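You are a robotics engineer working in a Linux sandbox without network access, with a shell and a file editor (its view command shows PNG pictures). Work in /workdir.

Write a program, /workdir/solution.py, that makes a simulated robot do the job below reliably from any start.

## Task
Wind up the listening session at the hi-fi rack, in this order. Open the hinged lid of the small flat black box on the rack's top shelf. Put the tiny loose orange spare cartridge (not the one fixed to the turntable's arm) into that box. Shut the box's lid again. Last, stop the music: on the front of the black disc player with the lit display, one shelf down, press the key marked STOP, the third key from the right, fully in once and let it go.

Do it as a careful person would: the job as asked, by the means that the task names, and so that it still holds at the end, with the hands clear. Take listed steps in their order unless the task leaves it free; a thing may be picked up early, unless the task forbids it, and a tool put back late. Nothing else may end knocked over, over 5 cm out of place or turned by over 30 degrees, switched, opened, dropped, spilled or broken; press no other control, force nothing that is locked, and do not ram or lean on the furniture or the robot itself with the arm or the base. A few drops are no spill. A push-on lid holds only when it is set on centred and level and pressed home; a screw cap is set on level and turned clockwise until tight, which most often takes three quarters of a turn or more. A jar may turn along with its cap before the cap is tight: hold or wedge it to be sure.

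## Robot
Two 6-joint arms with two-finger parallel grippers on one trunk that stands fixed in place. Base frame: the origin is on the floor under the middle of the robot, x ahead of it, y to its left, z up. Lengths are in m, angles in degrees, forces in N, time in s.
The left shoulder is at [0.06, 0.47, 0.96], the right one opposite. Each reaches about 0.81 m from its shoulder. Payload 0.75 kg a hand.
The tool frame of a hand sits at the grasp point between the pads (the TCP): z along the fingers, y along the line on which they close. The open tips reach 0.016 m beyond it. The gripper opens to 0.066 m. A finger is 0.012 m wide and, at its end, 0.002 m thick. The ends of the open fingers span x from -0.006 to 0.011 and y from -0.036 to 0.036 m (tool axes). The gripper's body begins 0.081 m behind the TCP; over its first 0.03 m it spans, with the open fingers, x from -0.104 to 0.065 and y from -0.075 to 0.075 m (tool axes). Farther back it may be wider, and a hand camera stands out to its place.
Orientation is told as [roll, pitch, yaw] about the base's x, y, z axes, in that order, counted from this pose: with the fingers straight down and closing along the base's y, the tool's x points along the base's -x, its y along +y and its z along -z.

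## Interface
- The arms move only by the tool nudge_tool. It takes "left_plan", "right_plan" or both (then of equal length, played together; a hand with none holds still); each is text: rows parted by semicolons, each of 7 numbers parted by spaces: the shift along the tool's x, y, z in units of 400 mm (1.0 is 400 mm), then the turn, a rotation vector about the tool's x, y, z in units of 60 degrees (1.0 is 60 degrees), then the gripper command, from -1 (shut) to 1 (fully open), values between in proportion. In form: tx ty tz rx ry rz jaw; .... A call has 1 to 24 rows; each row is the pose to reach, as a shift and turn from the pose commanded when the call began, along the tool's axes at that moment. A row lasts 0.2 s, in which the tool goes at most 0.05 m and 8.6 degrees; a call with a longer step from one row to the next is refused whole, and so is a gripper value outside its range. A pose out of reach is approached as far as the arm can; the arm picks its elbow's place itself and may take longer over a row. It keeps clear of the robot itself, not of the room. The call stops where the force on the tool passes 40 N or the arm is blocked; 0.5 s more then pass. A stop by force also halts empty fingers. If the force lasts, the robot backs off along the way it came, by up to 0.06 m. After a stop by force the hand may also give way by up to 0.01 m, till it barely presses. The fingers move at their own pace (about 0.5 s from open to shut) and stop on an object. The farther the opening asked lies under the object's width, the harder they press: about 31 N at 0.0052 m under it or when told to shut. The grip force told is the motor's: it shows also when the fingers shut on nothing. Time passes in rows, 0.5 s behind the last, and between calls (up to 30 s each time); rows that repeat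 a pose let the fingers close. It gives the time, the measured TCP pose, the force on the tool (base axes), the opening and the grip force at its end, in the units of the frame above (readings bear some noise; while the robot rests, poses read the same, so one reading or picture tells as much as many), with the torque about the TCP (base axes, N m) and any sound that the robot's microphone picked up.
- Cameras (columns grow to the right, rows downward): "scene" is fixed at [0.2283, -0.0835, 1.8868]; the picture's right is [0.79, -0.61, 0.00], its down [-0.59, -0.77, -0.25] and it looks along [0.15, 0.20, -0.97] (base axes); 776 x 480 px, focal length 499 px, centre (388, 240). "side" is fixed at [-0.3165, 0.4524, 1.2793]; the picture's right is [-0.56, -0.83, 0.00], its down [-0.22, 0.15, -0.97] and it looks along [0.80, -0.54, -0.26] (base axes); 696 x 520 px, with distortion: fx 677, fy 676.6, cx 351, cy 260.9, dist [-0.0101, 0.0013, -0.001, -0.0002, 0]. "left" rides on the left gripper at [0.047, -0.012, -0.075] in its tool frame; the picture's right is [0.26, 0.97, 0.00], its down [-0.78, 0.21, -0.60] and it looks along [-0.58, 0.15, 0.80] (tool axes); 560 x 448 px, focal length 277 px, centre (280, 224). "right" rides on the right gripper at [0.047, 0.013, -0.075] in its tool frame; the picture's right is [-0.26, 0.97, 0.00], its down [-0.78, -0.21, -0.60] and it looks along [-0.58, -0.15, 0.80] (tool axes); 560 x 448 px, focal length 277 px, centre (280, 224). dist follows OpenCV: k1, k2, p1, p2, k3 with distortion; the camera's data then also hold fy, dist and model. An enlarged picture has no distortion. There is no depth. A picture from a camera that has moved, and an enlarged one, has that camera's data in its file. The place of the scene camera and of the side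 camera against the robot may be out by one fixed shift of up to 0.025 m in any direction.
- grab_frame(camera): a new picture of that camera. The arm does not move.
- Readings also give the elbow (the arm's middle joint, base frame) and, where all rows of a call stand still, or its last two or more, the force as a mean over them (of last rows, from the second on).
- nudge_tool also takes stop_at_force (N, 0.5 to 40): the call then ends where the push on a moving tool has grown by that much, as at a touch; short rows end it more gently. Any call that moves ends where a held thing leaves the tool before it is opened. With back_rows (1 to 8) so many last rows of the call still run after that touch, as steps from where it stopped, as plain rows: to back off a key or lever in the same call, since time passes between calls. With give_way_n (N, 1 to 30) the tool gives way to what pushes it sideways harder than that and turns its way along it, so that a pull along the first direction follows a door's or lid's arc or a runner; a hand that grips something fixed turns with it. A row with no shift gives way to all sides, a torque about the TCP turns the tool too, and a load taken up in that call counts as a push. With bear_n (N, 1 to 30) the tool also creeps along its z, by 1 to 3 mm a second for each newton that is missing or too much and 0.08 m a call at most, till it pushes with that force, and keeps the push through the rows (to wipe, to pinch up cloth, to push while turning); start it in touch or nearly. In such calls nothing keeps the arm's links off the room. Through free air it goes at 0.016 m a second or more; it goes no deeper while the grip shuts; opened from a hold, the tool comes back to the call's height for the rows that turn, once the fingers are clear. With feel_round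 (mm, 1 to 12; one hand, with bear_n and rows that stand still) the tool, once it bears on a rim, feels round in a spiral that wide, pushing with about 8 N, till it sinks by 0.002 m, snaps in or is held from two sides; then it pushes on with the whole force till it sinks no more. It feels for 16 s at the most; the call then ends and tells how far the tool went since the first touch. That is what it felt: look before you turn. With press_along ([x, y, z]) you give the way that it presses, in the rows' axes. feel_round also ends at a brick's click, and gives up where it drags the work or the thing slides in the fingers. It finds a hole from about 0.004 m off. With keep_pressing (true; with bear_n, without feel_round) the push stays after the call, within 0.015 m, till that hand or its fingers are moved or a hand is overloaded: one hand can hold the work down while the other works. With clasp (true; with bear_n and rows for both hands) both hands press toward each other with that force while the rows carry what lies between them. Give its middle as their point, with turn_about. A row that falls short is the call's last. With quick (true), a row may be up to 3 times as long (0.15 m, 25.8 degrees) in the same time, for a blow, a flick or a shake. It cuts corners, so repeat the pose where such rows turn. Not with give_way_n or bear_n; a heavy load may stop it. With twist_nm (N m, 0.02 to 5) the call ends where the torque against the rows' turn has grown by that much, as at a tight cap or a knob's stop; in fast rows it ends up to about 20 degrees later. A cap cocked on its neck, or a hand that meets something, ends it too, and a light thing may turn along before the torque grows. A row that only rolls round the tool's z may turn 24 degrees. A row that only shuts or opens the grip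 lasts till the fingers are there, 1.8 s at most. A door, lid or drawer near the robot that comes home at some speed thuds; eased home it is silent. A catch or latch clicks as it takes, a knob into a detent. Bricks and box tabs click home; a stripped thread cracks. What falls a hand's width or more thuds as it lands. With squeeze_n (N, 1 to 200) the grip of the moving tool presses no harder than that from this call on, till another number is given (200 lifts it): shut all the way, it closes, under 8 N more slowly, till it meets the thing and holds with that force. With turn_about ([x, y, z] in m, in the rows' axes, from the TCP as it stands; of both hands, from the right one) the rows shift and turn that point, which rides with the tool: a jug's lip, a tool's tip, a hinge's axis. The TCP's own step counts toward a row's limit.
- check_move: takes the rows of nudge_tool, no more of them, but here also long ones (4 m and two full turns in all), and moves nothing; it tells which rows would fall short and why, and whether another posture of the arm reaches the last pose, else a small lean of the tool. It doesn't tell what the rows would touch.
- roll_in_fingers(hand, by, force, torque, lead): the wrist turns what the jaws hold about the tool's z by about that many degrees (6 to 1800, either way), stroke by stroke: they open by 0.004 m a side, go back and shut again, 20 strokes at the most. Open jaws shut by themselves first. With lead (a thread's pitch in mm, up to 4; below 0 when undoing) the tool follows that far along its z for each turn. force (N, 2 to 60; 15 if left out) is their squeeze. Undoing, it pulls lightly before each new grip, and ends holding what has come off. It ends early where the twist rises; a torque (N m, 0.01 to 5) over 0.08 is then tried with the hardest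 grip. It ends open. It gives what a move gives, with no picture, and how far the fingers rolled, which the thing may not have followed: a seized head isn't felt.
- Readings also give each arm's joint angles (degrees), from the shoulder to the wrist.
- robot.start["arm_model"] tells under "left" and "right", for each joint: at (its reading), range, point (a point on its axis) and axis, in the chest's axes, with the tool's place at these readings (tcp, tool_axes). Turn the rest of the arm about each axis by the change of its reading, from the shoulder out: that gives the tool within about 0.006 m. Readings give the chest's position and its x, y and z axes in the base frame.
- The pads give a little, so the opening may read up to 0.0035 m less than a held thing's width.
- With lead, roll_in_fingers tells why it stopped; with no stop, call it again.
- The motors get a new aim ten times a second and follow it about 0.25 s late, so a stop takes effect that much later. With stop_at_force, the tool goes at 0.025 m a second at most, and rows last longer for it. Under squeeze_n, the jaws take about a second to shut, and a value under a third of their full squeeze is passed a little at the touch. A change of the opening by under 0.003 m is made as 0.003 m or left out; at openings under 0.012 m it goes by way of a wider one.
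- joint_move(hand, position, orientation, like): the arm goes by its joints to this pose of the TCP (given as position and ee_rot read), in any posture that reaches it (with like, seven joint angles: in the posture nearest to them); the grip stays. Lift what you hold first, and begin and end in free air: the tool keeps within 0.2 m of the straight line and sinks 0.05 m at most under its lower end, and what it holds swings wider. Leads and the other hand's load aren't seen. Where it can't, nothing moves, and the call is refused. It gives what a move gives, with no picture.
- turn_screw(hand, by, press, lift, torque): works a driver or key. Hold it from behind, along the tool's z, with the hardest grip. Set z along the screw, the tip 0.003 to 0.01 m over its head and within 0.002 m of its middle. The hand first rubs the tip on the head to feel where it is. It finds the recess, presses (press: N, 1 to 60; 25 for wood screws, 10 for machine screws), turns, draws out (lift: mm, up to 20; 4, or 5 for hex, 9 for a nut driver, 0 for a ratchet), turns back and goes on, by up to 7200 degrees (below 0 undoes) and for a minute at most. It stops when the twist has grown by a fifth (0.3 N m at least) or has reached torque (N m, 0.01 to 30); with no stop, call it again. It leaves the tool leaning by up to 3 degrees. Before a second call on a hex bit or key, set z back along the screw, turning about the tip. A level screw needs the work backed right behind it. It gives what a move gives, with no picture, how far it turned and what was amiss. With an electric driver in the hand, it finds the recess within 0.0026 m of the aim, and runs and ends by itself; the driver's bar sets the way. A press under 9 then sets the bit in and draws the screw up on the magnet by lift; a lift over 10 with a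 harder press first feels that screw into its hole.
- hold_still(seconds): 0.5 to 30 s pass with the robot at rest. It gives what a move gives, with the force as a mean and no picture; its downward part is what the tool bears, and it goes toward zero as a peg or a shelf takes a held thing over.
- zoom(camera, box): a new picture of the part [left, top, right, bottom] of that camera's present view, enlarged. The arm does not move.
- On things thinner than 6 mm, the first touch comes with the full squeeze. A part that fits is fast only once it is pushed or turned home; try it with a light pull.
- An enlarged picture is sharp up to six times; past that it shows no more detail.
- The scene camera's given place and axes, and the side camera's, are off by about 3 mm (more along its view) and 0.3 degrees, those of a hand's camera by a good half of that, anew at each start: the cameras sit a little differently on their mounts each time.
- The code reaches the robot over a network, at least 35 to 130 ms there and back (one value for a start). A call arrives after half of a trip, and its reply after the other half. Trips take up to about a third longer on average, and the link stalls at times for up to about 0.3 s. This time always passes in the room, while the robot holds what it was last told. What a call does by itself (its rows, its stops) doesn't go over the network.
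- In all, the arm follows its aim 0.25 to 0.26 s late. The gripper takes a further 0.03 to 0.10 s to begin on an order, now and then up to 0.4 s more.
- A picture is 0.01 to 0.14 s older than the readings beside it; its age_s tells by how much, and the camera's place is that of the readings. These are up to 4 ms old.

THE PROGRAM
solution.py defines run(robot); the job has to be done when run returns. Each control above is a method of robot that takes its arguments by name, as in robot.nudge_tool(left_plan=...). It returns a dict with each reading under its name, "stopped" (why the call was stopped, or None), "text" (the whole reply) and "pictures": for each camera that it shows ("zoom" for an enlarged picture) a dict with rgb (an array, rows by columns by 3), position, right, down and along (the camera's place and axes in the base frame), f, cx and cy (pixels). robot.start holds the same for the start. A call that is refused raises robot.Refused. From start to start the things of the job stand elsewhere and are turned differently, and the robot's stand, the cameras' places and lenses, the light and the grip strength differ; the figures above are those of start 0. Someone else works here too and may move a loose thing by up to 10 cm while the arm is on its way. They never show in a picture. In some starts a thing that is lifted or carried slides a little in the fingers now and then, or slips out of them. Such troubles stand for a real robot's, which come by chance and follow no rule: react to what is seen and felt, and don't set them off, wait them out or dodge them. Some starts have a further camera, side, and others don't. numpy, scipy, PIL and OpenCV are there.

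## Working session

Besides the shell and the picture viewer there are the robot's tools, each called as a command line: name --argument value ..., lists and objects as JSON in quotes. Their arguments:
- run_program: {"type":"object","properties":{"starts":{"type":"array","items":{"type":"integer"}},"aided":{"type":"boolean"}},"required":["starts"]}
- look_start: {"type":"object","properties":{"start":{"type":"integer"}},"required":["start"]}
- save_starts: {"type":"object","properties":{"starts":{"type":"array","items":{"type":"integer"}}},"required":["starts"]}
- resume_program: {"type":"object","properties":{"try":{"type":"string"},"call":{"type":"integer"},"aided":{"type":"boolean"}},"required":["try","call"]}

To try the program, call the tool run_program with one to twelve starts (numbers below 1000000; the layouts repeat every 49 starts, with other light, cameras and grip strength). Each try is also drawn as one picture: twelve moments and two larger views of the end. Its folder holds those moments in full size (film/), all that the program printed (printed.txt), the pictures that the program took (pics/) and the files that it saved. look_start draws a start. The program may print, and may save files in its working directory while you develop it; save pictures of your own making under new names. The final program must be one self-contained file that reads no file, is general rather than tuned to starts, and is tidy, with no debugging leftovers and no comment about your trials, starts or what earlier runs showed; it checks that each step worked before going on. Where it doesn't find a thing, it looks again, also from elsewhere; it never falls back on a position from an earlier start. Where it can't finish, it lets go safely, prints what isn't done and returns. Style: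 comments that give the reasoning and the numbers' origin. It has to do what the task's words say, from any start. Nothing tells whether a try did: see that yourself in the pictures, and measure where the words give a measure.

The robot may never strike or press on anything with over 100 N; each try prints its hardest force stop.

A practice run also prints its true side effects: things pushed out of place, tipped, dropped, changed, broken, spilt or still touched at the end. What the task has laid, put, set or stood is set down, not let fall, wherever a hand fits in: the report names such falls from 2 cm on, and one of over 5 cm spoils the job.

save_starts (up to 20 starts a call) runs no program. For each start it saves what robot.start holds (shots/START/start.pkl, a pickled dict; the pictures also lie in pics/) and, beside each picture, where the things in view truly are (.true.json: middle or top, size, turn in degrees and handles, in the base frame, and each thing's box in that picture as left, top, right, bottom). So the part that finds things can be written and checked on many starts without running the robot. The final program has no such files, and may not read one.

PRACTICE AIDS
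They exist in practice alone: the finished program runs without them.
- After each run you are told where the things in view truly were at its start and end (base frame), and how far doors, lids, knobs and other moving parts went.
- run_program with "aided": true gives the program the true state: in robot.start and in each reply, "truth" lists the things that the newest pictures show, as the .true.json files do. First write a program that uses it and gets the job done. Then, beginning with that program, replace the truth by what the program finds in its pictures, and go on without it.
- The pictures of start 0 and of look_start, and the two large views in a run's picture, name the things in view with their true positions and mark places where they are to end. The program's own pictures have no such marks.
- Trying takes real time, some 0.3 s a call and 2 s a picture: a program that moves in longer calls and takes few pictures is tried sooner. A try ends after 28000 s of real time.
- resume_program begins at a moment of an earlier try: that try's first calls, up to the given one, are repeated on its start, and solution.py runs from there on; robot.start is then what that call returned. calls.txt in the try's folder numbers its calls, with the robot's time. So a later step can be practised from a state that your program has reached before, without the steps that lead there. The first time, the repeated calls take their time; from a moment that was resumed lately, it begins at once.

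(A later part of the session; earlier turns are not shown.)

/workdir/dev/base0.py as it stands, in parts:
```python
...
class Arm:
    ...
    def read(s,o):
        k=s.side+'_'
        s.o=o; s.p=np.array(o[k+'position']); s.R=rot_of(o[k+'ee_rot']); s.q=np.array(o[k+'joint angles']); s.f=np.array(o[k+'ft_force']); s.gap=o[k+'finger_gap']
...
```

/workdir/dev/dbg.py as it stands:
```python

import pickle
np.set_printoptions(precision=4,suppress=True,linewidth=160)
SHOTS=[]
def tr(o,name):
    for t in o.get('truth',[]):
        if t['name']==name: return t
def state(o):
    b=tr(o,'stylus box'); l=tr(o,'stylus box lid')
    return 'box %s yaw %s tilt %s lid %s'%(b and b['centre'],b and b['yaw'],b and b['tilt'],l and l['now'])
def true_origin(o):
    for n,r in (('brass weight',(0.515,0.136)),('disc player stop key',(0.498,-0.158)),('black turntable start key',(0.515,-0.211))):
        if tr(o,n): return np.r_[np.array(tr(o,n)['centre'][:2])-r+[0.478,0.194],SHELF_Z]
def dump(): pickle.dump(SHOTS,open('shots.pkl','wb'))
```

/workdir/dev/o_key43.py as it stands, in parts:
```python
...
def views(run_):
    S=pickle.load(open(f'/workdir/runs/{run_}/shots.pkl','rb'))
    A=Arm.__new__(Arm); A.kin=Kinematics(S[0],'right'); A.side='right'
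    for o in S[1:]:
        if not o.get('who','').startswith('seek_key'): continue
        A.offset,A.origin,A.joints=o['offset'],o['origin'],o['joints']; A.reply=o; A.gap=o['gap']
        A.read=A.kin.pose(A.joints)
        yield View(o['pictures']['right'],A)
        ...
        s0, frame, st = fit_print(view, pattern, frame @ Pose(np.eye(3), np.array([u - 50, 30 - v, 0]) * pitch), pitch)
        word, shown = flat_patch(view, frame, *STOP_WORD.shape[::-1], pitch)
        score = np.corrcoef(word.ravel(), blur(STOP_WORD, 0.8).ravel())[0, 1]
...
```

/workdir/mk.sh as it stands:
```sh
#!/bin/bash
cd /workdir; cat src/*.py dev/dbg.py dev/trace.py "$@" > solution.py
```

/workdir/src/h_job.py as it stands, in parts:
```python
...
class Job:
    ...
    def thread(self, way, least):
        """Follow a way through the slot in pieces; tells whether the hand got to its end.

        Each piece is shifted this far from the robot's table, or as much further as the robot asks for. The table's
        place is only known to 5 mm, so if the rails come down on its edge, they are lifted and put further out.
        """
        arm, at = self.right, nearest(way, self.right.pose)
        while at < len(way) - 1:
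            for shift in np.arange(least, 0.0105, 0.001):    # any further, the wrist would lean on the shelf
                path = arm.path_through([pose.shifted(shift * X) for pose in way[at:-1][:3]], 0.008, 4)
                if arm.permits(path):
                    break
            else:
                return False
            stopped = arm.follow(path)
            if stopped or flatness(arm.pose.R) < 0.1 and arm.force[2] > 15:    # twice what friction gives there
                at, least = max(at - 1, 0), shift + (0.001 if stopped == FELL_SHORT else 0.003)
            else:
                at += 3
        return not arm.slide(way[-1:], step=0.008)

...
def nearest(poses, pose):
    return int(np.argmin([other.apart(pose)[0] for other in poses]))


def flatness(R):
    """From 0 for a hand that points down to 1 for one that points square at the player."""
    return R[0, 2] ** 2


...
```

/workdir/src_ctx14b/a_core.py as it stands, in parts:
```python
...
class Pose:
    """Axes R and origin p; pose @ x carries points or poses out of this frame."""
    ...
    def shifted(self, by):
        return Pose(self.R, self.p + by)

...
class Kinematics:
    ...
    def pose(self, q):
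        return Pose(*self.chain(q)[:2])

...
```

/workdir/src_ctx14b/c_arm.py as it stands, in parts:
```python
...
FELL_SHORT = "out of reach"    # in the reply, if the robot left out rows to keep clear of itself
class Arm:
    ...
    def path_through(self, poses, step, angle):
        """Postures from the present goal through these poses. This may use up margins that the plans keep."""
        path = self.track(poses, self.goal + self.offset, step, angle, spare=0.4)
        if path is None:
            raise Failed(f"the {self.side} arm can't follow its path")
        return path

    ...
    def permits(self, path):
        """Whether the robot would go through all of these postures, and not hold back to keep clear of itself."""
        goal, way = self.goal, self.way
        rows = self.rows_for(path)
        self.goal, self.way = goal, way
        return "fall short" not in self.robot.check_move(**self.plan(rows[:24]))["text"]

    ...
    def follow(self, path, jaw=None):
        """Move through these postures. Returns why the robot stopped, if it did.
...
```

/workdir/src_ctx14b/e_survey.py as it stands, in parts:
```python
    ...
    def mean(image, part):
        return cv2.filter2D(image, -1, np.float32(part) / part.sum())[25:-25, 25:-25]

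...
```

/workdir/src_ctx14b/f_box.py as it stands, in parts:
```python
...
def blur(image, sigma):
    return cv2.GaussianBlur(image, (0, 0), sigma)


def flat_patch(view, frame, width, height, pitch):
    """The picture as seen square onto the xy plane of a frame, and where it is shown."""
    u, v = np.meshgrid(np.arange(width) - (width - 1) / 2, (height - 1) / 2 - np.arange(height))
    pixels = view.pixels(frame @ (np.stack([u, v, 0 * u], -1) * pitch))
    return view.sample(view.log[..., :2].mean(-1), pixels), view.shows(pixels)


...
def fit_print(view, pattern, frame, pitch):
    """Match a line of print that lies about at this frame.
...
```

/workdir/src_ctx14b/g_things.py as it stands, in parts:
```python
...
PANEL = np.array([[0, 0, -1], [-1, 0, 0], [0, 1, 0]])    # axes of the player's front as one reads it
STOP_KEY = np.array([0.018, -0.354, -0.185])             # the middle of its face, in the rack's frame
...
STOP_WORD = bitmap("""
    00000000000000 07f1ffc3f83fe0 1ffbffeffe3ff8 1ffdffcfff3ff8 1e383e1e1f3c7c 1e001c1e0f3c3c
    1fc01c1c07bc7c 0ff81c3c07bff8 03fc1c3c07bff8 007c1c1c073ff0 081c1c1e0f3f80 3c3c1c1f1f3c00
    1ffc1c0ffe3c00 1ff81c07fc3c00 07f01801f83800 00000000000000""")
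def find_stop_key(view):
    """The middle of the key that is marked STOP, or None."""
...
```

View /tmp/kp.png

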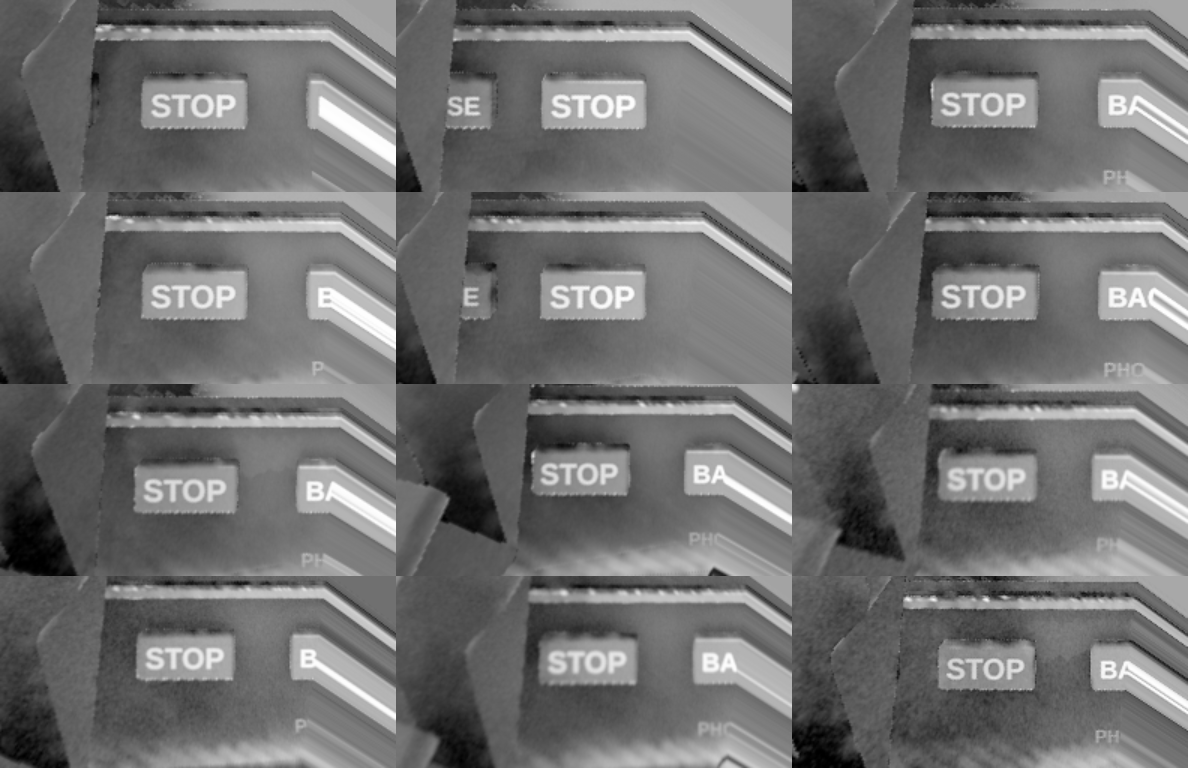

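```bash
cd /workdir; python3 - <<'EOF'
p='src/h_job.py'; s=open(p).read()
a=s.index('        Each piece is shifted this far from'); b=s.index('            else:\n                at += 3')
s=s[:a]+'''        Each piece is shifted this far from the robot's table, and as much further out or up as the robot asks for.
        The table's place is only known to 5 mm, so if the rails come down on its edge, they go again further out.
        """
        arm, at = self.right, nearest(way, self.right.pose)
        while at < len(way) - 1:
            shifts = product(np.arange(least, 0.0105, 0.001), (0, 0.002, 0.004, 0.006))    # then comes the shelf
            for out, up in sorted(shifts, key=lambda shift: shift[0] + 1.5 * shift[1]):
                path = arm.path_through([pose.shifted([out, 0, up]) for pose in way[at:-1][:3]], 0.008, 4)
                if arm.permits(path):
                    break
            else:
                return False
            stopped = arm.follow(path)
            if stopped or flatness(arm.pose.R) < 0.1 and arm.force[2] > 15:    # twice what friction gives there
                at, least = max(at - 1, 0), out + (0.001 if stopped == FELL_SHORT else 0.003)
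'''+s[b:]
open(p,'w').write(s)
p='src/g_things.py'; s=open(p).read()
a=s.index('    word, shown = flat_patch(view, frame, *STOP_WORD.shape')
s=s[:a]+'''    best, key = 0.7, None
    for scale in np.arange(0.85, 1.155, 0.01):    # all keys have that outline, so read the word; its size tells how far
        there = Pose(frame.R, view.camera.p + scale * (frame.p - view.camera.p))
        word, shown = flat_patch(view, there, *STOP_WORD.shape[::-1], pitch)
        score = np.corrcoef(word.ravel(), blur(STOP_WORD, 0.8).ravel())[0, 1]
        if score > best and shown.mean() > 0.7:
            best, key = score, there.p
    return key
'''
open(p,'w').write(s)
EOF
cat > dev/o_key44.py <<'EOF'
import sys,re,glob,os; sys.path.insert(0,'/workdir/dev')
from o_key43 import *
from multiprocessing import Pool
def one(run_):
    try: V=list(views(run_))
    except Exception as e: return None
    if not V: return None
    view=V[0]
    pattern, frame, pitch = 1 + np.pad(STOP_WORD, ((6, 6), (4, 4))), Pose(PANEL, STOP_KEY), 0.0004
    image = blur(flat_patch(view, frame, 164, 88, pitch)[0], 1)
    _, m, _, (u, v) = cv2.minMaxLoc(cv2.matchTemplate(image, blur(pattern, 1.5), cv2.TM_CCOEFF_NORMED))
    s0, frame, st = fit_print(view, pattern, frame @ Pose(np.eye(3), np.array([u - 50, 30 - v, 0]) * pitch), pitch)
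    def sc(f): return np.corrcoef(flat_patch(view, f, *STOP_WORD.shape[::-1], pitch)[0].ravel(), blur(STOP_WORD, 0.8).ravel())[0, 1]
    k=find_stop_key(view)
    T=[l for l in open(f'/workdir/runs/{run_}/trace.txt') if l.startswith('push_key')]
    c=next((l for l in T if ' KEY ' in l),None); x=z=d=np.nan
    if c: w=c.split('tip ')[1].split(); x=int(w[0])-float(c.split(' KEY ')[1].split()[0]); z=int(w[2]); d=int(w[4][1:])
    if k is None: return run_+' NONE'
    return '%-14s old %6.1f %6.1f %.2f | new x %5.1f y %6.1f z %6.1f %.2f | contact x %5.1f z %5.0f d%.0f pushes %d'%(run_,frame.p[1]*1e3,frame.p[2]*1e3,sc(frame),*(k*1e3),sc(Pose(frame.R,k)),x,z,d,len(T))
runs=[os.path.basename(d) for n in sys.argv[1:] for d in sorted(glob.glob(f'/workdir/runs/{n}_*')) if os.path.exists(d+'/shots.pkl')]
with Pool(8) as P:
    for r in P.map(one,runs):
        if r: print(r)
EOF
awk 'length>120' src/*.py; timeout 200 python3 dev/o_key44.py 076 083 084 085 089 090 091 093
```

```text
076_start103   old -351.9 -185.3 0.84 | new x  16.4 y -352.4 z -184.2 0.85 | contact x  15.2 z  -185 d55 pushes 4
076_start114   old -345.0 -184.3 0.87 | new x  18.0 y -345.0 z -184.3 0.87 | contact x  15.3 z  -184 d24 pushes 5
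076_start116   old -349.2 -184.1 0.94 | new x  16.4 y -349.6 z -182.9 0.94 | contact x  15.0 z  -185 d55 pushes 4
076_start119   old -350.5 -184.1 0.85 | new x  17.2 y -350.7 z -183.6 0.85 | contact x  17.2 z  -184 d55 pushes 5
076_start74    old -355.4 -185.9 0.90 | new x  15.9 y -355.8 z -185.5 0.91 | contact x  15.2 z  -186 d24 pushes 3
076_start75    old -349.1 -185.6 0.85 | new x  15.9 y -349.6 z -185.1 0.87 | contact x  16.2 z  -187 d31 pushes 4
076_start76    old -358.9 -183.4 0.85 | new x  16.9 y -359.1 z -183.3 0.85 | contact x  18.6 z  -185 d24 pushes 5
076_start77    old -356.2 -183.4 0.92 | new x  15.9 y -356.6 z -183.1 0.93 | contact x  17.7 z  -185 d25 pushes 5
076_start78    old -356.1 -184.7 0.92 | new x  16.9 y -356.3 z -184.5 0.93 | contact x  17.8 z  -183 d24 pushes 5
076_start98    old -361.7 -183.8 0.89 | new x  15.9 y -362.0 z -183.5 0.90 | contact x  16.7 z  -183 d24 pushes 4
083_start169   old -351.0 -181.7 0.86 | new x  23.4 y -349.7 z -182.2 0.93 | contact x  19.2 z  -182 d25 pushes 5
083_start172   old -354.4 -185.4 0.84 | new x  21.2 y -353.8 z -185.9 0.88 | contact x  22.9 z  -193 d25 pushes 26
083_start174   old -358.1 -184.3 0.90 | new x  15.9 y -358.5 z -184.0 0.91 | contact x  13.8 z  -186 d25 pushes 4
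083_start176   old -350.3 -183.1 0.90 | new x  20.1 y -349.8 z -183.4 0.91 | contact x  21.6 z  -185 d25 pushes 6
083_start250   old -355.3 -183.0 0.87 | new x  21.2 y -354.5 z -185.2 0.92 | contact x  17.4 z  -182 d55 pushes 6
083_start263   old -360.5 -186.0 0.85 | new x  14.8 y -361.1 z -183.8 0.92 | contact x  18.0 z  -188 d55 pushes 5
083_start266   old -350.2 -186.7 0.89 | new x  18.8 y -349.9 z -187.3 0.90 | contact x  18.3 z  -185 d55 pushes 5
083_start299   old -351.9 -186.7 0.90 | new x  17.2 y -352.2 z -186.1 0.91 | contact x  13.9 z  -187 d55 pushes 4
083_start312   old -355.1 -183.5 0.91 | new x  15.6 y -355.6 z -181.9 0.94 | contact x  14.5 z  -184 d55 pushes 4
083_start315   old -352.8 -186.3 0.85 | new x  15.6 y -353.5 z -184.5 0.89 | contact x  15.1 z  -188 d55 pushes 4
084_start100   old -351.3 -189.1 0.77 | new x  12.7 y -352.7 z -186.0 0.92 | contact x  12.8 z  -190 d49 pushes 12
084_start105   old -355.7 -183.4 0.95 | new x  17.1 y -355.9 z -182.9 0.96 | contact x  15.6 z  -184 d48 pushes 17
084_start172   old -354.1 -185.3 0.86 | new x  20.2 y -353.7 z -185.6 0.87 | contact x  18.8 z  -186 d24 pushes 37
084_start174   old -354.8 -184.4 0.89 | new x  17.0 y -355.0 z -184.2 0.89 | contact x  15.1 z  -186 d25 pushes 20
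084_start176   old -350.6 -183.4 0.92 | new x  19.1 y -350.3 z -183.5 0.92 | contact x  20.7 z  -185 d25 pushes 30
084_start250   old -355.1 -183.0 0.90 | new x  20.4 y -354.5 z -184.6 0.93 | contact x  17.3 z  -185 d54 pushes 23
084_start266   old -354.1 -188.8 0.85 | new x  16.4 y -354.5 z -187.6 0.88 | contact x  14.7 z  -190 d55 pushes 15
084_start299   old -349.0 -185.9 0.91 | new x  18.0 y -349.0 z -185.9 0.91 | contact x  14.8 z  -187 d55 pushes 19
085_start100   old -350.8 -188.7 0.83 | new x  13.6 y -352.0 z -186.1 0.92 | contact x  13.8 z  -191 d49 pushes 16
085_start163   old -344.6 -184.9 0.86 | new x  16.9 y -345.0 z -184.8 0.87 | contact x  16.5 z  -188 d25 pushes 20
085_start169   old -349.8 -182.3 0.89 | new x  22.2 y -348.7 z -182.8 0.93 | contact x  16.8 z  -183 d24 pushes 20
085_start172   old -350.3 -185.5 0.87 | new x  19.1 y -350.1 z -185.7 0.87 | contact x  18.1 z  -188 d25 pushes 20
085_start174   old -354.7 -184.7 0.90 | new x  18.0 y -354.7 z -184.7 0.90 | contact x  15.5 z  -187 d25 pushes 16
085_start176   old -353.5 -182.7 0.90 | new x  20.1 y -353.0 z -183.0 0.91 | contact x  20.8 z  -186 d25 pushes 24
085_start266   old -353.3 -187.0 0.88 | new x  18.0 y -353.3 z -187.0 0.88 | contact x  17.8 z  -188 d55 pushes 20
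085_start98    old -357.5 -184.5 0.88 | new x  15.9 y -357.9 z -184.2 0.89 | contact x  16.9 z  -187 d25 pushes 19
089_start33    old -351.8 -187.4 0.85 | new x  14.8 y -352.7 z -185.1 0.91 | contact x  11.8 z  -189 d55 pushes 3
089_start82    old -354.2 -185.6 0.85 | new x  15.5 y -354.9 z -183.9 0.89 | contact x  12.3 z  -185 d55 pushes 4
089_start88    old -353.2 -183.4 0.94 | new x  17.2 y -353.4 z -182.9 0.94 | contact x  19.7 z  -183 d55 pushes 6
090_start131   old -352.3 -182.4 0.95 | new x  17.2 y -352.5 z -181.9 0.95 | contact x  15.4 z  -184 d55 pushes 5
090_start137   old -351.3 -183.8 0.90 | new x  16.4 y -351.7 z -182.7 0.91 | contact x  16.9 z  -185 d55 pushes 4
090_start39    old -350.5 -181.4 0.94 | new x  17.2 y -350.7 z -180.9 0.94 | contact x  16.6 z  -183 d55 pushes 5
090_start88    old -353.2 -183.4 0.93 | new x  16.4 y -353.6 z -182.3 0.94 | contact x  19.0 z  -184 d55 pushes 5
091_start103   old -352.8 -184.1 0.83 | new x  17.2 y -353.1 z -183.5 0.83 | contact x  15.9 z  -184 d55 pushes 4
091_start116   old -348.2 -184.0 0.94 | new x  17.2 y -348.4 z -183.4 0.95 | contact x  15.3 z  -184 d54 pushes 5
091_start134   old -356.8 -187.4 0.85 | new x  16.2 y -357.1 z -186.4 0.87 | contact x  17.3 z  -187 d46 pushes 5
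091_start180   old -346.2 -184.6 0.96 | new x  18.0 y -346.2 z -184.6 0.96 | contact x  14.6 z  -185 d55 pushes 4
091_start186   old -348.8 -183.2 0.94 | new x  19.6 y -348.3 z -184.3 0.95 | contact x  15.1 z  -183 d54 pushes 4
091_start85    old -361.6 -185.6 0.94 | new x  17.1 y -361.7 z -185.1 0.94 | contact x  17.8 z  -186 d46 pushes 5
093_start141   old -350.1 -183.3 0.91 | new x  18.0 y -350.1 z -183.3 0.91 | contact x  15.5 z  -183 d55 pushes 5
093_start190   old -353.1 -184.7 0.94 | new x  17.2 y -353.4 z -184.2 0.94 | contact x  15.3 z  -184 d54 pushes 4
093_start43    old -352.8 -187.5 0.57 | new x  11.4 y -354.5 z -182.8 0.86 | contact x   nan z   nan dnan pushes 0
093_start92    old -350.6 -187.8 0.76 | new x  13.1 y -352.2 z -184.2 0.91 | contact x  13.8 z  -188 d54 pushes 4
```

```bash
cd /workdir; cat > dev/o_key45.py <<'EOF'
import sys,re,glob,os; sys.path.insert(0,'/workdir/dev')
import o_key43 as K
from o_key43 import np
from multiprocessing import Pool
K0=K.STOP_KEY.copy()
def one(run_):
    try: V=list(K.views(run_))
    except Exception as e: return []
    out=[]
    for view in V[:3]:
        K.STOP_KEY=K0; k0=K.find_stop_key(view)
        for dy in (-0.04,0.038,0.078):
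            K.STOP_KEY=K0+[0,dy,0]; k=K.find_stop_key(view)
            out.append((run_,dy,k is not None and k0 is not None and abs(k[1]-k0[1])>0.01))
    return out
runs=[os.path.basename(d) for n in sys.argv[1:] for d in sorted(glob.glob(f'/workdir/runs/{n}_*')) if os.path.exists(d+'/shots.pkl')]
with Pool(8) as P: R=sum(P.map(one,runs),[])
print(len(R),[r for r in R if r[2]])
EOF
timeout 100 python3 dev/o_key45.py 076 083 084 085 089 090 091 093; ./mk.sh dev/p80.py
```

```text
267 []
```

run_program --starts '[43,190,239,39,33,299,263,266]' --aided true

```text
start 43: the program ran to its end; ended at 174 s after 199 calls; force stops 1, the hardest at 54 N; side effects: none; picture: runs/094_start43/film.png
truly, at the start (base frame, m): stylus box lid middle [0.329, 0.195, 0.916], turned to -0.0 degrees (shut 0.0, open 105.0); spare cartridge middle [0.3, -0.195, 0.893], turned 143.0 degrees; stylus box middle [0.33, 0.195, 0.899], turned -90.0 degrees; disc player stop key middle [0.348, -0.208, 0.701], slid to -0.0 (shut 0.0, open 0.002); brass weight middle [0.365, 0.086, 0.986], turned -90.0 degrees; black turntable speed key middle [0.365, -0.221, 0.98], slid to -0.0 (shut 0.0, open 0.002); turntable lid middle [0.521, -0.096, 1.028], turned to -0.0 degrees (shut 0.0, open 75.0); black turntable start key middle [0.365, -0.261, 0.98], slid to -0.0 (shut 0.0, open 0.002); record middle [0.54, -0.046, 0.995], turned -90.0 degrees; black turntable platter middle [0.54, -0.046, 0.981], turned to -0.0 degrees (shut 0.0, open 360.0); black turntable middle [0.527, -0.096, 0.952], turned -90.0 degrees; fir cone middle [0.4, -0.19, 0.789], turned -88.0 degrees; black turntable cue lever middle [0.582, -0.276, 0.985], turned to -0.0 degrees (shut 0.0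, open 50.0); black turntable arm tube middle [0.636, -0.246, 1.022], turned to -0.1 degrees (shut 0.0, open 14.0); black turntable tonearm middle [0.643, -0.246, 1.016], turned to -0.0 degrees (shut 0.0, open 51.0); disc player open key middle [0.348, -0.08, 0.701], slid to -0.0 (shut 0.0, open 0.002)
truly, at the end (base frame, m): stylus box lid middle [0.329, 0.195, 0.916], turned to -0.0 degrees (shut 0.0, open 105.0); spare cartridge middle [0.3, -0.195, 0.893], turned 143.0 degrees; stylus box middle [0.33, 0.195, 0.899], turned -90.0 degrees; disc player stop key middle [0.348, -0.208, 0.701], slid to -0.0 (shut 0.0, open 0.002); disc player open key middle [0.348, -0.08, 0.701], slid to -0.0 (shut 0.0, open 0.002); disc player play key middle [0.348, -0.13, 0.701], slid to -0.0 (shut 0.0, open 0.002); disc player pause key middle [0.348, -0.17, 0.701], slid to -0.0 (shut 0.0, open 0.002); fir cone middle [0.39, -0.015, 0.791], turned -86.0 degrees; fir cone middle [0.4, -0.19, 0.789], turned -88.0 degrees; disc player back key middle [0.348, -0.248, 0.701], slid to -0.0 (shut 0.0, open 0.002); fir cone middle [0.445, -0.088, 0.79], turned -93.0 degrees; disc tray middle [0.441, 0.025, 0.726], slid to 0.0 (shut 0.0, open 0.15); disc player power key middle [0.348, 0.085, 0.675], slid to -0.0 (shut 0.0, open 0.002); disc player next key middle [0.348, -0.284, 0.701], slid to -0.0 (shut 0.0, open 0.002); disc player middle [0.525, -0.1, 0.698], turned -90.0 degrees; red ornament middle [0.35, -0.349, 0.649], turned -90.0 degrees
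truly, parts that move: stylus box lid turns from 0 (shut) to 105 (open) degrees: -0 at the start, -0 to -0 on the way, -0 at the end; disc player stop key slides from 0 (shut) to 2 (open) mm: -0 at the start, -0 to 2 on the way, -0 at the end; black turntable speed key slides from 0 (shut) to 2 (open) mm: -0 at the start, -0 to -0 on the way, -0 at the end; turntable lid turns from 0 (shut) to 75 (open) degrees: -0 at the start, -0 to -0 on the way, -0 at the end; black turntable start key slides from 0 (shut) to 2 (open) mm: -0 at the start, -0 to -0 on the way, -0 at the end; black turntable platter turns from 0 (shut) to 360 (open) degrees: -0 at the start, -0 to -0 on the way, -0 at the end; black turntable cue lever turns from 0 (shut) to 50 (open) degrees: -0 at the start, -0 to -0 on the way, -0 at the end; black turntable arm tube turns from 0 (shut) to 14 (open) degrees: -0.1 at the start, -0.1 to -0.1 on the way, -0.1 at the end

start 190: the program ran to its end; ended at 173 s after 219 calls; force stops 0; side effects: none; picture: runs/094_start190/film.png
truly, at the start (base frame, m): stylus box lid middle [0.329, 0.195, 0.916], turned to -0.0 degrees (shut 0.0, open 105.0); spare cartridge middle [0.3, -0.195, 0.893], turned 143.0 degrees; stylus box middle [0.33, 0.195, 0.899], turned -90.0 degrees; disc player stop key middle [0.348, -0.208, 0.701], slid to -0.0 (shut 0.0, open 0.002); brass weight middle [0.365, 0.086, 0.986], turned -90.0 degrees; black turntable speed key middle [0.365, -0.221, 0.98], slid to -0.0 (shut 0.0, open 0.002); black turntable start key middle [0.365, -0.261, 0.98], slid to -0.0 (shut 0.0, open 0.002); turntable lid middle [0.521, -0.096, 1.028], turned to -0.0 degrees (shut 0.0, open 75.0); record middle [0.54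, -0.046, 0.995], turned -90.0 degrees; black turntable platter middle [0.54, -0.046, 0.981], turned to -0.0 degrees (shut 0.0, open 360.0); black turntable middle [0.527, -0.096, 0.952], turned -90.0 degrees; fir cone middle [0.39, -0.015, 0.791], turned -86.0 degrees; fir cone middle [0.4, -0.19, 0.789], turned -88.0 degrees; fir cone middle [0.445, -0.088, 0.79], turned -93.0 degrees; black turntable cue lever middle [0.582, -0.276, 0.985], turned to -0.0 degrees (shut 0.0, open 50.0); black turntable arm tube middle [0.636, -0.246, 1.022], turned to -0.1 degrees (shut 0.0, open 14.0)
truly, at the end (base frame, m): stylus box lid middle [0.329, 0.195, 0.916], turned to -0.0 degrees (shut 0.0, open 105.0); spare cartridge middle [0.3, -0.195, 0.893], turned 143.0 degrees; stylus box middle [0.33, 0.195, 0.899], turned -90.0 degrees; disc player stop key middle [0.348, -0.208, 0.701], slid to -0.0 (shut 0.0, open 0.002); disc player open key middle [0.348, -0.08, 0.701], slid to -0.0 (shut 0.0, open 0.002); disc player play key middle [0.348, -0.13, 0.701], slid to -0.0 (shut 0.0, open 0.002); disc player pause key middle [0.348, -0.17, 0.701], slid to -0.0 (shut 0.0, open 0.002); fir cone middle [0.39, -0.015, 0.791], turned -86.0 degrees; fir cone middle [0.4, -0.19, 0.789], turned -88.0 degrees; fir cone middle [0.445, -0.088, 0.79], turned -93.0 degrees; disc tray middle [0.441, 0.025, 0.726], slid to 0.0 (shut 0.0, open 0.15); disc player power key middle [0.348, 0.085, 0.675], slid to -0.0 (shut 0.0, open 0.002); disc player middle [0.525, -0.1, 0.698], turned -90.0 degrees; red ornament middle [0.35, -0.349, 0.649], turned -90.0 degrees; black turntable speed key middle [0.365, -0.221, 0.98], slid to -0.0 (shut 0.0, open 0.002); audio converter middle [0.475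, -0.102, 0.439], turned -90.0 degrees
truly, parts that move: stylus box lid turns from 0 (shut) to 105 (open) degrees: -0 at the start, -0 to -0 on the way, -0 at the end; disc player stop key slides from 0 (shut) to 2 (open) mm: -0 at the start, -0 to 2 on the way, -0 at the end; black turntable speed key slides from 0 (shut) to 2 (open) mm: -0 at the start, -0 to -0 on the way, -0 at the end; black turntable start key slides from 0 (shut) to 2 (open) mm: -0 at the start, -0 to -0 on the way, -0 at the end; turntable lid turns from 0 (shut) to 75 (open) degrees: -0 at the start, -0 to -0 on the way, -0 at the end; black turntable platter turns from 0 (shut) to 360 (open) degrees: -0 at the start, -0 to -0 on the way, -0 at the end; black turntable cue lever turns from 0 (shut) to 50 (open) degrees: -0 at the start, -0 to -0 on the way, -0 at the end; black turntable arm tube turns from 0 (shut) to 14 (open) degrees: -0.1 at the start, -0.1 to -0.1 on the way, -0.1 at the end

start 239: the program ran to its end; ended at 161 s after 162 calls; force stops 0; side effects: none; picture: runs/094_start239/film.png
truly, at the start (base frame, m): stylus box lid middle [0.329, 0.195, 0.916], turned to -0.0 degrees (shut 0.0, open 105.0); spare cartridge middle [0.3, -0.195, 0.893], turned 143.0 degrees; stylus box middle [0.33, 0.195, 0.899], turned -90.0 degrees; disc player stop key middle [0.348, -0.208, 0.701], slid to -0.0 (shut 0.0, open 0.002); brass weight middle [0.365, 0.086, 0.986], turned -90.0 degrees; black turntable speed key middle [0.365, -0.221, 0.98], slid to -0.0 (shut 0.0, open 0.002); black turntable start key middle [0.365, -0.261, 0.98], slid to -0.0 (shut 0.0, open 0.002); turntable lid middle [0.521, -0.096, 1.028], turned to -0.0 degrees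 (shut 0.0, open 75.0); record middle [0.54, -0.046, 0.995], turned -90.0 degrees; black turntable platter middle [0.54, -0.046, 0.981], turned to -0.0 degrees (shut 0.0, open 360.0); black turntable middle [0.527, -0.096, 0.952], turned -90.0 degrees; fir cone middle [0.39, -0.015, 0.791], turned -86.0 degrees; fir cone middle [0.4, -0.19, 0.789], turned -88.0 degrees; black turntable cue lever middle [0.582, -0.276, 0.985], turned to -0.0 degrees (shut 0.0, open 50.0); black turntable arm tube middle [0.636, -0.246, 1.022], turned to -0.1 degrees (shut 0.0, open 14.0); black turntable tonearm middle [0.643, -0.246, 1.016], turned to -0.0 degrees (shut 0.0, open 51.0)
truly, at the end (base frame, m): stylus box lid middle [0.329, 0.195, 0.916], turned to -0.0 degrees (shut 0.0, open 105.0); spare cartridge middle [0.3, -0.195, 0.893], turned 143.0 degrees; stylus box middle [0.33, 0.195, 0.899], turned -90.0 degrees; disc player stop key middle [0.348, -0.208, 0.701], slid to -0.0 (shut 0.0, open 0.002); disc player open key middle [0.348, -0.08, 0.701], slid to -0.0 (shut 0.0, open 0.002); disc player play key middle [0.348, -0.13, 0.701], slid to -0.0 (shut 0.0, open 0.002); disc player pause key middle [0.348, -0.17, 0.701], slid to -0.0 (shut 0.0, open 0.002); fir cone middle [0.39, -0.015, 0.791], turned -86.0 degrees; fir cone middle [0.4, -0.19, 0.789], turned -88.0 degrees; disc player back key middle [0.348, -0.248, 0.701], slid to -0.0 (shut 0.0, open 0.002); fir cone middle [0.445, -0.088, 0.79], turned -93.0 degrees; disc tray middle [0.441, 0.025, 0.726], slid to 0.0 (shut 0.0, open 0.15); disc player power key middle [0.348, 0.085, 0.675], slid to -0.0 (shut 0.0, open 0.002); disc player next key middle [0.348, -0.284, 0.701], slid to -0.0 (shut 0.0, open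 0.002); disc player middle [0.525, -0.1, 0.698], turned -90.0 degrees; red ornament middle [0.35, -0.349, 0.649], turned -90.0 degrees
truly, parts that move: stylus box lid turns from 0 (shut) to 105 (open) degrees: -0 at the start, -0 to -0 on the way, -0 at the end; disc player stop key slides from 0 (shut) to 2 (open) mm: -0 at the start, -0 to 2 on the way, -0 at the end; black turntable speed key slides from 0 (shut) to 2 (open) mm: -0 at the start, -0 to -0 on the way, -0 at the end; black turntable start key slides from 0 (shut) to 2 (open) mm: -0 at the start, -0 to -0 on the way, -0 at the end; turntable lid turns from 0 (shut) to 75 (open) degrees: -0 at the start, -0 to -0 on the way, -0 at the end; black turntable platter turns from 0 (shut) to 360 (open) degrees: -0 at the start, -0 to -0 on the way, -0 at the end; black turntable cue lever turns from 0 (shut) to 50 (open) degrees: -0 at the start, -0 to -0 on the way, -0 at the end; black turntable arm tube turns from 0 (shut) to 14 (open) degrees: -0.1 at the start, -0.1 to -0.1 on the way, -0.1 at the end

start 39: the program ran to its end; ended at 170 s after 143 calls; force stops 1, the hardest at 50 N; side effects: none; picture: runs/094_start39/film.png
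truly, at the start (base frame, m): stylus box lid middle [0.329, 0.215, 0.916], turned to -0.0 degrees (shut 0.0, open 105.0); spare cartridge middle [0.307, -0.13, 0.893], turned -90.0 degrees; stylus box middle [0.33, 0.215, 0.899], turned -81.0 degrees; disc player stop key middle [0.348, -0.208, 0.701], slid to -0.0 (shut 0.0, open 0.002); brass weight middle [0.365, 0.086, 0.986], turned -90.0 degrees; black turntable start key middle [0.365, -0.261, 0.98], slid to -0.0 (shut 0.0, open 0.002); black turntable speed key middle [0.365, -0.221, 0.98], slid to -0.0 (shut 0.0, open 0.002); black turntable cue lever middle [0.582, -0.276, 0.985], turned to -0.0 degrees (shut 0.0, open 50.0); record middle [0.54, -0.046, 0.995], turned -90.0 degrees; black turntable platter middle [0.54, -0.046, 0.981], turned to -0.0 degrees (shut 0.0, open 360.0); turntable lid middle [0.521, -0.096, 1.028], turned to -0.0 degrees (shut 0.0, open 75.0); fir cone middle [0.401, -0.828, 0.967], turned -96.0 degrees; black turntable arm tube middle [0.636, -0.246, 1.022], turned to -0.1 degrees (shut 0.0, open 14.0); black turntable tonearm middle [0.643, -0.246, 1.016], turned to -0.0 degrees (shut 0.0, open 51.0)
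truly, at the end (base frame, m): stylus box lid middle [0.329, 0.215, 0.916], turned to -0.0 degrees (shut 0.0, open 105.0); spare cartridge middle [0.307, -0.13, 0.893], turned -90.0 degrees; stylus box middle [0.33, 0.215, 0.899], turned -81.0 degrees; disc player stop key middle [0.348, -0.208, 0.701], slid to -0.0 (shut 0.0, open 0.002); disc player open key middle [0.348, -0.08, 0.701], slid to -0.0 (shut 0.0, open 0.002); disc player play key middle [0.348, -0.13, 0.701], slid to -0.0 (shut 0.0, open 0.002); disc player pause key middle [0.348, -0.17, 0.701], slid to -0.0 (shut 0.0, open 0.002); fir cone middle [0.39, -0.015, 0.791], turned -86.0 degrees; fir cone middle [0.4, -0.19, 0.789], turned -88.0 degrees; fir cone middle [0.445, -0.088, 0.79], turned -93.0 degrees; disc player power key middle [0.348, 0.085, 0.675], slid to -0.0 (shut 0.0, open 0.002); disc tray middle [0.441, 0.025, 0.726], slid to 0.0 (shut 0.0, open 0.15); disc player middle [0.525, -0.1, 0.698], turned -90.0 degrees; black turntable speed key middle [0.365, -0.221, 0.98], slid to -0.0 (shut 0.0, open 0.002); black turntable start key middle [0.365, -0.261, 0.98], slid to -0.0 (shut 0.0, open 0.002); black turntable middle [0.527, -0.096, 0.952], turned -90.0 degrees
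truly, parts that move: stylus box lid turns from 0 (shut) to 105 (open) degrees: -0 at the start, -0 to -0 on the way, -0 at the end; disc player stop key slides from 0 (shut) to 2 (open) mm: -0 at the start, -0 to 2 on the way, -0 at the end; black turntable start key slides from 0 (shut) to 2 (open) mm: -0 at the start, -0 to -0 on the way, -0 at the end; black turntable speed key slides from 0 (shut) to 2 (open) mm: -0 at the start, -0 to -0 on the way, -0 at the end; black turntable cue lever turns from 0 (shut) to 50 (open) degrees: -0 at the start, -0 to -0 on the way, -0 at the end; black turntable platter turns from 0 (shut) to 360 (open) degrees: -0 at the start, -0 to -0 on the way, -0 at the end; turntable lid turns from 0 (shut) to 75 (open) degrees: -0 at the start, -0 to -0 on the way, -0 at the end; black turntable arm tube turns from 0 (shut) to 14 (open) degrees: -0.1 at the start, -0.1 to -0.1 on the way, -0.1 at the end

start 33: the program ran to its end; ended at 160 s after 139 calls; force stops 0; side effects: none; picture: runs/094_start33/film.png
truly, at the start (base frame, m): stylus box lid middle [0.361, 0.214, 0.916], turned to -0.0 degrees (shut 0.0, open 105.0); spare cartridge middle [0.302, -0.155, 0.893], turned -165.0 degrees; stylus box middle [0.36, 0.214, 0.899], turned 89.0 degrees; brass weight middle [0.365, 0.086, 0.986], turned -90.0 degrees; black turntable start key middle [0.365, -0.261, 0.98], slid to -0.0 (shut 0.0, open 0.002); black turntable speed key middle [0.365, -0.221, 0.98], slid to -0.0 (shut 0.0, open 0.002); black turntable cue lever middle [0.582, -0.276, 0.985], turned to -0.0 degrees (shut 0.0, open 50.0); fir cone middle [0.401, -0.828, 0.967], turned -96.0 degrees; black turntable arm tube middle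 [0.636, -0.246, 1.022], turned to -0.1 degrees (shut 0.0, open 14.0); record middle [0.54, -0.046, 0.995], turned -90.0 degrees; black turntable tonearm middle [0.643, -0.246, 1.016], turned to -0.0 degrees (shut 0.0, open 51.0); black turntable platter middle [0.54, -0.046, 0.981], turned to -0.0 degrees (shut 0.0, open 360.0)
truly, at the end (base frame, m): stylus box lid middle [0.361, 0.214, 0.916], turned to -0.0 degrees (shut 0.0, open 105.0); spare cartridge middle [0.302, -0.155, 0.893], turned -165.0 degrees; stylus box middle [0.36, 0.214, 0.899], turned 89.0 degrees; disc player open key middle [0.348, -0.08, 0.701], slid to -0.0 (shut 0.0, open 0.002); disc player play key middle [0.348, -0.13, 0.701], slid to -0.0 (shut 0.0, open 0.002); disc player pause key middle [0.348, -0.17, 0.701], slid to -0.0 (shut 0.0, open 0.002); fir cone middle [0.39, -0.015, 0.791], turned -86.0 degrees; fir cone middle [0.4, -0.19, 0.789], turned -88.0 degrees; fir cone middle [0.445, -0.088, 0.79], turned -93.0 degrees; disc player power key middle [0.348, 0.085, 0.675], slid to -0.0 (shut 0.0, open 0.002); disc tray middle [0.441, 0.025, 0.726], slid to 0.0 (shut 0.0, open 0.15); disc player middle [0.525, -0.1, 0.698], turned -90.0 degrees; black turntable speed key middle [0.365, -0.221, 0.98], slid to -0.0 (shut 0.0, open 0.002); black turntable start key middle [0.365, -0.261, 0.98], slid to -0.0 (shut 0.0, open 0.002); black turntable middle [0.527, -0.096, 0.952], turned -90.0 degrees; brass weight middle [0.365, 0.086, 0.986], turned -90.0 degrees
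truly, parts that move: stylus box lid turns from 0 (shut) to 105 (open) degrees: -0 at the start, -0 to -0 on the way, -0 at the end; black turntable start key slides from 0 (shut) to 2 (open) mm: -0 at the start, -0 to -0 on the way, -0 at the end; black turntable speed key slides from 0 (shut) to 2 (open) mm: -0 at the start, -0 to -0 on the way, -0 at the end; black turntable cue lever turns from 0 (shut) to 50 (open) degrees: -0 at the start, -0 to -0 on the way, -0 at the end; black turntable arm tube turns from 0 (shut) to 14 (open) degrees: -0.1 at the start, -0.1 to -0.1 on the way, -0.1 at the end; black turntable tonearm turns from 0 (shut) to 51 (open) degrees: -0 at the start, -0 to -0 on the way, -0 at the end; black turntable platter turns from 0 (shut) to 360 (open) degrees: -0 at the start, -0 to -0 on the way, -0 at the end; turntable lid turns from 0 (shut) to 75 (open) degrees: -0 at the start, -0 to -0 on the way, -0 at the end

start 299: the program ran to its end; ended at 155 s after 123 calls; force stops 0; side effects: none; picture: runs/094_start299/film.png
truly, at the start (base frame, m): stylus box lid middle [0.388, 0.315, 0.916], turned to -0.0 degrees (shut 0.0, open 105.0); spare cartridge middle [0.307, -0.03, 0.893], turned -90.0 degrees; stylus box middle [0.389, 0.315, 0.899], turned -83.0 degrees; disc player stop key middle [0.348, -0.108, 0.701], slid to -0.0 (shut 0.0, open 0.002); brass weight middle [0.365, 0.186, 0.986], turned -90.0 degrees; fir cone middle [0.401, -0.728, 0.967], turned -96.0 degrees; black turntable start key middle [0.365, -0.161, 0.98], slid to -0.0 (shut 0.0, open 0.002); black turntable speed key middle [0.365, -0.121, 0.98], slid to -0.0 (shut 0.0, open 0.002); fir cone middle [0.349, -0.855, 0.965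], turned 76.0 degrees; black turntable cue lever middle [0.582, -0.176, 0.985], turned to -0.0 degrees (shut 0.0, open 50.0)
truly, at the end (base frame, m): stylus box lid middle [0.388, 0.315, 0.916], turned to -0.0 degrees (shut 0.0, open 105.0); spare cartridge middle [0.307, -0.03, 0.893], turned -90.0 degrees; stylus box middle [0.389, 0.315, 0.899], turned -83.0 degrees; disc player stop key middle [0.348, -0.108, 0.701], slid to -0.0 (shut 0.0, open 0.002); disc player open key middle [0.348, 0.02, 0.701], slid to -0.0 (shut 0.0, open 0.002); disc player play key middle [0.348, -0.03, 0.701], slid to -0.0 (shut 0.0, open 0.002); disc player pause key middle [0.348, -0.07, 0.701], slid to -0.0 (shut 0.0, open 0.002); fir cone middle [0.39, 0.085, 0.791], turned -86.0 degrees; fir cone middle [0.4, -0.09, 0.789], turned -88.0 degrees; disc player back key middle [0.348, -0.148, 0.701], slid to -0.0 (shut 0.0, open 0.002); fir cone middle [0.445, 0.012, 0.79], turned -93.0 degrees; disc tray middle [0.441, 0.125, 0.726], slid to 0.0 (shut 0.0, open 0.15); disc player power key middle [0.348, 0.185, 0.675], slid to -0.0 (shut 0.0, open 0.002); disc player next key middle [0.348, -0.184, 0.701], slid to -0.0 (shut 0.0, open 0.002); disc player middle [0.525, 0.0, 0.698], turned -90.0 degrees; black turntable speed key middle [0.365, -0.121, 0.98], slid to -0.0 (shut 0.0, open 0.002)
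truly, parts that move: stylus box lid turns from 0 (shut) to 105 (open) degrees: -0 at the start, -0 to -0 on the way, -0 at the end; disc player stop key slides from 0 (shut) to 2 (open) mm: -0 at the start, -0 to 2 on the way, -0 at the end; black turntable start key slides from 0 (shut) to 2 (open) mm: -0 at the start, -0 to -0 on the way, -0 at the end; black turntable speed key slides from 0 (shut) to 2 (open) mm: -0 at the start, -0 to -0 on the way, -0 at the end; black turntable cue lever turns from 0 (shut) to 50 (open) degrees: -0 at the start, -0 to -0 on the way, -0 at the end; turntable lid turns from 0 (shut) to 75 (open) degrees: -0 at the start, -0 to -0 on the way, -0 at the end; black turntable platter turns from 0 (shut) to 360 (open) degrees: -0 at the start, -0 to -0 on the way, -0 at the end; disc tray slides from 0 (shut) to 150 (open) mm: 0 at the start, 0 to 0 on the way, 0 at the end

start 263: the program ran to its end; ended at 158 s after 138 calls; force stops 0; side effects: none; picture: runs/094_start263/film.png
truly, at the start (base frame, m): stylus box lid middle [0.329, 0.195, 0.916], turned to -0.0 degrees (shut 0.0, open 105.0); spare cartridge middle [0.304, -0.178, 0.893], turned -159.0 degrees; stylus box middle [0.33, 0.195, 0.899], turned -90.0 degrees; disc player stop key middle [0.348, -0.208, 0.701], slid to -0.0 (shut 0.0, open 0.002); brass weight middle [0.365, 0.086, 0.986], turned -90.0 degrees; black turntable start key middle [0.365, -0.261, 0.98], slid to -0.0 (shut 0.0, open 0.002); black turntable speed key middle [0.365, -0.221, 0.98], slid to -0.0 (shut 0.0, open 0.002); black turntable cue lever middle [0.582, -0.276, 0.985], turned to -0.0 degrees (shut 0.0, open 50.0); record middle [0.54, -0.046, 0.995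], turned -90.0 degrees; fir cone middle [0.401, -0.828, 0.967], turned -96.0 degrees; black turntable platter middle [0.54, -0.046, 0.981], turned to -0.0 degrees (shut 0.0, open 360.0); black turntable arm tube middle [0.636, -0.246, 1.022], turned to -0.1 degrees (shut 0.0, open 14.0); turntable lid middle [0.521, -0.096, 1.028], turned to -0.0 degrees (shut 0.0, open 75.0); black turntable tonearm middle [0.643, -0.246, 1.016], turned to -0.0 degrees (shut 0.0, open 51.0)
truly, at the end (base frame, m): stylus box lid middle [0.329, 0.195, 0.916], turned to -0.0 degrees (shut 0.0, open 105.0); spare cartridge middle [0.304, -0.178, 0.893], turned -159.0 degrees; stylus box middle [0.33, 0.195, 0.899], turned -90.0 degrees; disc player stop key middle [0.348, -0.208, 0.701], slid to -0.0 (shut 0.0, open 0.002); disc player open key middle [0.348, -0.08, 0.701], slid to -0.0 (shut 0.0, open 0.002); disc player play key middle [0.348, -0.13, 0.701], slid to -0.0 (shut 0.0, open 0.002); disc player pause key middle [0.348, -0.17, 0.701], slid to -0.0 (shut 0.0, open 0.002); fir cone middle [0.39, -0.015, 0.791], turned -86.0 degrees; fir cone middle [0.445, -0.088, 0.79], turned -93.0 degrees; disc player back key middle [0.348, -0.248, 0.701], slid to -0.0 (shut 0.0, open 0.002); disc tray middle [0.441, 0.025, 0.726], slid to 0.0 (shut 0.0, open 0.15); disc player power key middle [0.348, 0.085, 0.675], slid to -0.0 (shut 0.0, open 0.002); disc player next key middle [0.348, -0.284, 0.701], slid to -0.0 (shut 0.0, open 0.002); disc player middle [0.525, -0.1, 0.698], turned -90.0 degrees; red ornament middle [0.35, -0.349, 0.649], turned -90.0 degrees; black turntable speed key middle [0.365, -0.221, 0.98], slid to -0.0 (shut 0.0, open 0.002)
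truly, parts that move: stylus box lid turns from 0 (shut) to 105 (open) degrees: -0 at the start, -0 to -0 on the way, -0 at the end; disc player stop key slides from 0 (shut) to 2 (open) mm: -0 at the start, -0 to 2 on the way, -0 at the end; black turntable start key slides from 0 (shut) to 2 (open) mm: -0 at the start, -0 to -0 on the way, -0 at the end; black turntable speed key slides from 0 (shut) to 2 (open) mm: -0 at the start, -0 to -0 on the way, -0 at the end; black turntable cue lever turns from 0 (shut) to 50 (open) degrees: -0 at the start, -0 to -0 on the way, -0 at the end; black turntable platter turns from 0 (shut) to 360 (open) degrees: -0 at the start, -0 to -0 on the way, -0 at the end; black turntable arm tube turns from 0 (shut) to 14 (open) degrees: -0.1 at the start, -0.1 to -0.1 on the way, -0.1 at the end; turntable lid turns from 0 (shut) to 75 (open) degrees: -0 at the start, -0 to -0 on the way, -0 at the end

start 266: the program ran to its end; ended at 168 s after 137 calls; force stops 0; side effects: none; picture: runs/094_start266/film.png
truly, at the start (base frame, m): stylus box lid middle [0.329, 0.195, 0.916], turned to -0.0 degrees (shut 0.0, open 105.0); spare cartridge middle [0.304, -0.172, 0.893], turned -166.0 degrees; stylus box middle [0.33, 0.195, 0.899], turned -90.0 degrees; disc player stop key middle [0.348, -0.208, 0.701], slid to -0.0 (shut 0.0, open 0.002); brass weight middle [0.365, 0.086, 0.986], turned -90.0 degrees; black turntable speed key middle [0.365, -0.221, 0.98], slid to -0.0 (shut 0.0, open 0.002); black turntable start key middle [0.365, -0.261, 0.98], slid to -0.0 (shut 0.0, open 0.002); turntable lid middle [0.521, -0.096, 1.028], turned to -0.0 degrees (shut 0.0, open 75.0); record middle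 [0.54, -0.046, 0.995], turned -90.0 degrees; black turntable platter middle [0.54, -0.046, 0.981], turned to -0.0 degrees (shut 0.0, open 360.0); black turntable middle [0.527, -0.096, 0.952], turned -90.0 degrees; black turntable cue lever middle [0.582, -0.276, 0.985], turned to -0.0 degrees (shut 0.0, open 50.0); black turntable arm tube middle [0.636, -0.246, 1.022], turned to -0.1 degrees (shut 0.0, open 14.0); black turntable tonearm middle [0.643, -0.246, 1.016], turned to -0.0 degrees (shut 0.0, open 51.0); disc player open key middle [0.348, -0.08, 0.701], slid to -0.0 (shut 0.0, open 0.002); disc player play key middle [0.348, -0.13, 0.701], slid to -0.0 (shut 0.0, open 0.002)
truly, at the end (base frame, m): stylus box lid middle [0.329, 0.195, 0.916], turned to -0.0 degrees (shut 0.0, open 105.0); spare cartridge middle [0.304, -0.172, 0.893], turned -166.0 degrees; stylus box middle [0.33, 0.195, 0.899], turned -90.0 degrees; disc player stop key middle [0.348, -0.208, 0.701], slid to -0.0 (shut 0.0, open 0.002); disc player open key middle [0.348, -0.08, 0.701], slid to -0.0 (shut 0.0, open 0.002); disc player play key middle [0.348, -0.13, 0.701], slid to -0.0 (shut 0.0, open 0.002); disc player pause key middle [0.348, -0.17, 0.701], slid to -0.0 (shut 0.0, open 0.002); fir cone middle [0.39, -0.015, 0.791], turned -86.0 degrees; disc player back key middle [0.348, -0.248, 0.701], slid to -0.0 (shut 0.0, open 0.002); fir cone middle [0.445, -0.088, 0.79], turned -93.0 degrees; disc tray middle [0.441, 0.025, 0.726], slid to 0.0 (shut 0.0, open 0.15); disc player power key middle [0.348, 0.085, 0.675], slid to -0.0 (shut 0.0, open 0.002); disc player next key middle [0.348, -0.284, 0.701], slid to -0.0 (shut 0.0, open 0.002); disc player middle [0.525,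 -0.1, 0.698], turned -90.0 degrees; red ornament middle [0.35, -0.349, 0.649], turned -90.0 degrees; black turntable speed key middle [0.365, -0.221, 0.98], slid to -0.0 (shut 0.0, open 0.002)
truly, parts that move: stylus box lid turns from 0 (shut) to 105 (open) degrees: -0 at the start, -0 to -0 on the way, -0 at the end; disc player stop key slides from 0 (shut) to 2 (open) mm: -0 at the start, -0 to 2 on the way, -0 at the end; black turntable speed key slides from 0 (shut) to 2 (open) mm: -0 at the start, -0 to -0 on the way, -0 at the end; black turntable start key slides from 0 (shut) to 2 (open) mm: -0 at the start, -0 to -0 on the way, -0 at the end; turntable lid turns from 0 (shut) to 75 (open) degrees: -0 at the start, -0 to -0 on the way, -0 at the end; black turntable platter turns from 0 (shut) to 360 (open) degrees: -0 at the start, -0 to -0 on the way, -0 at the end; black turntable cue lever turns from 0 (shut) to 50 (open) degrees: -0 at the start, -0 to -0 on the way, -0 at the end; black turntable arm tube turns from 0 (shut) to 14 (open) degrees: -0.1 at the start, -0.1 to -0.1 on the way, -0.1 at the end
```

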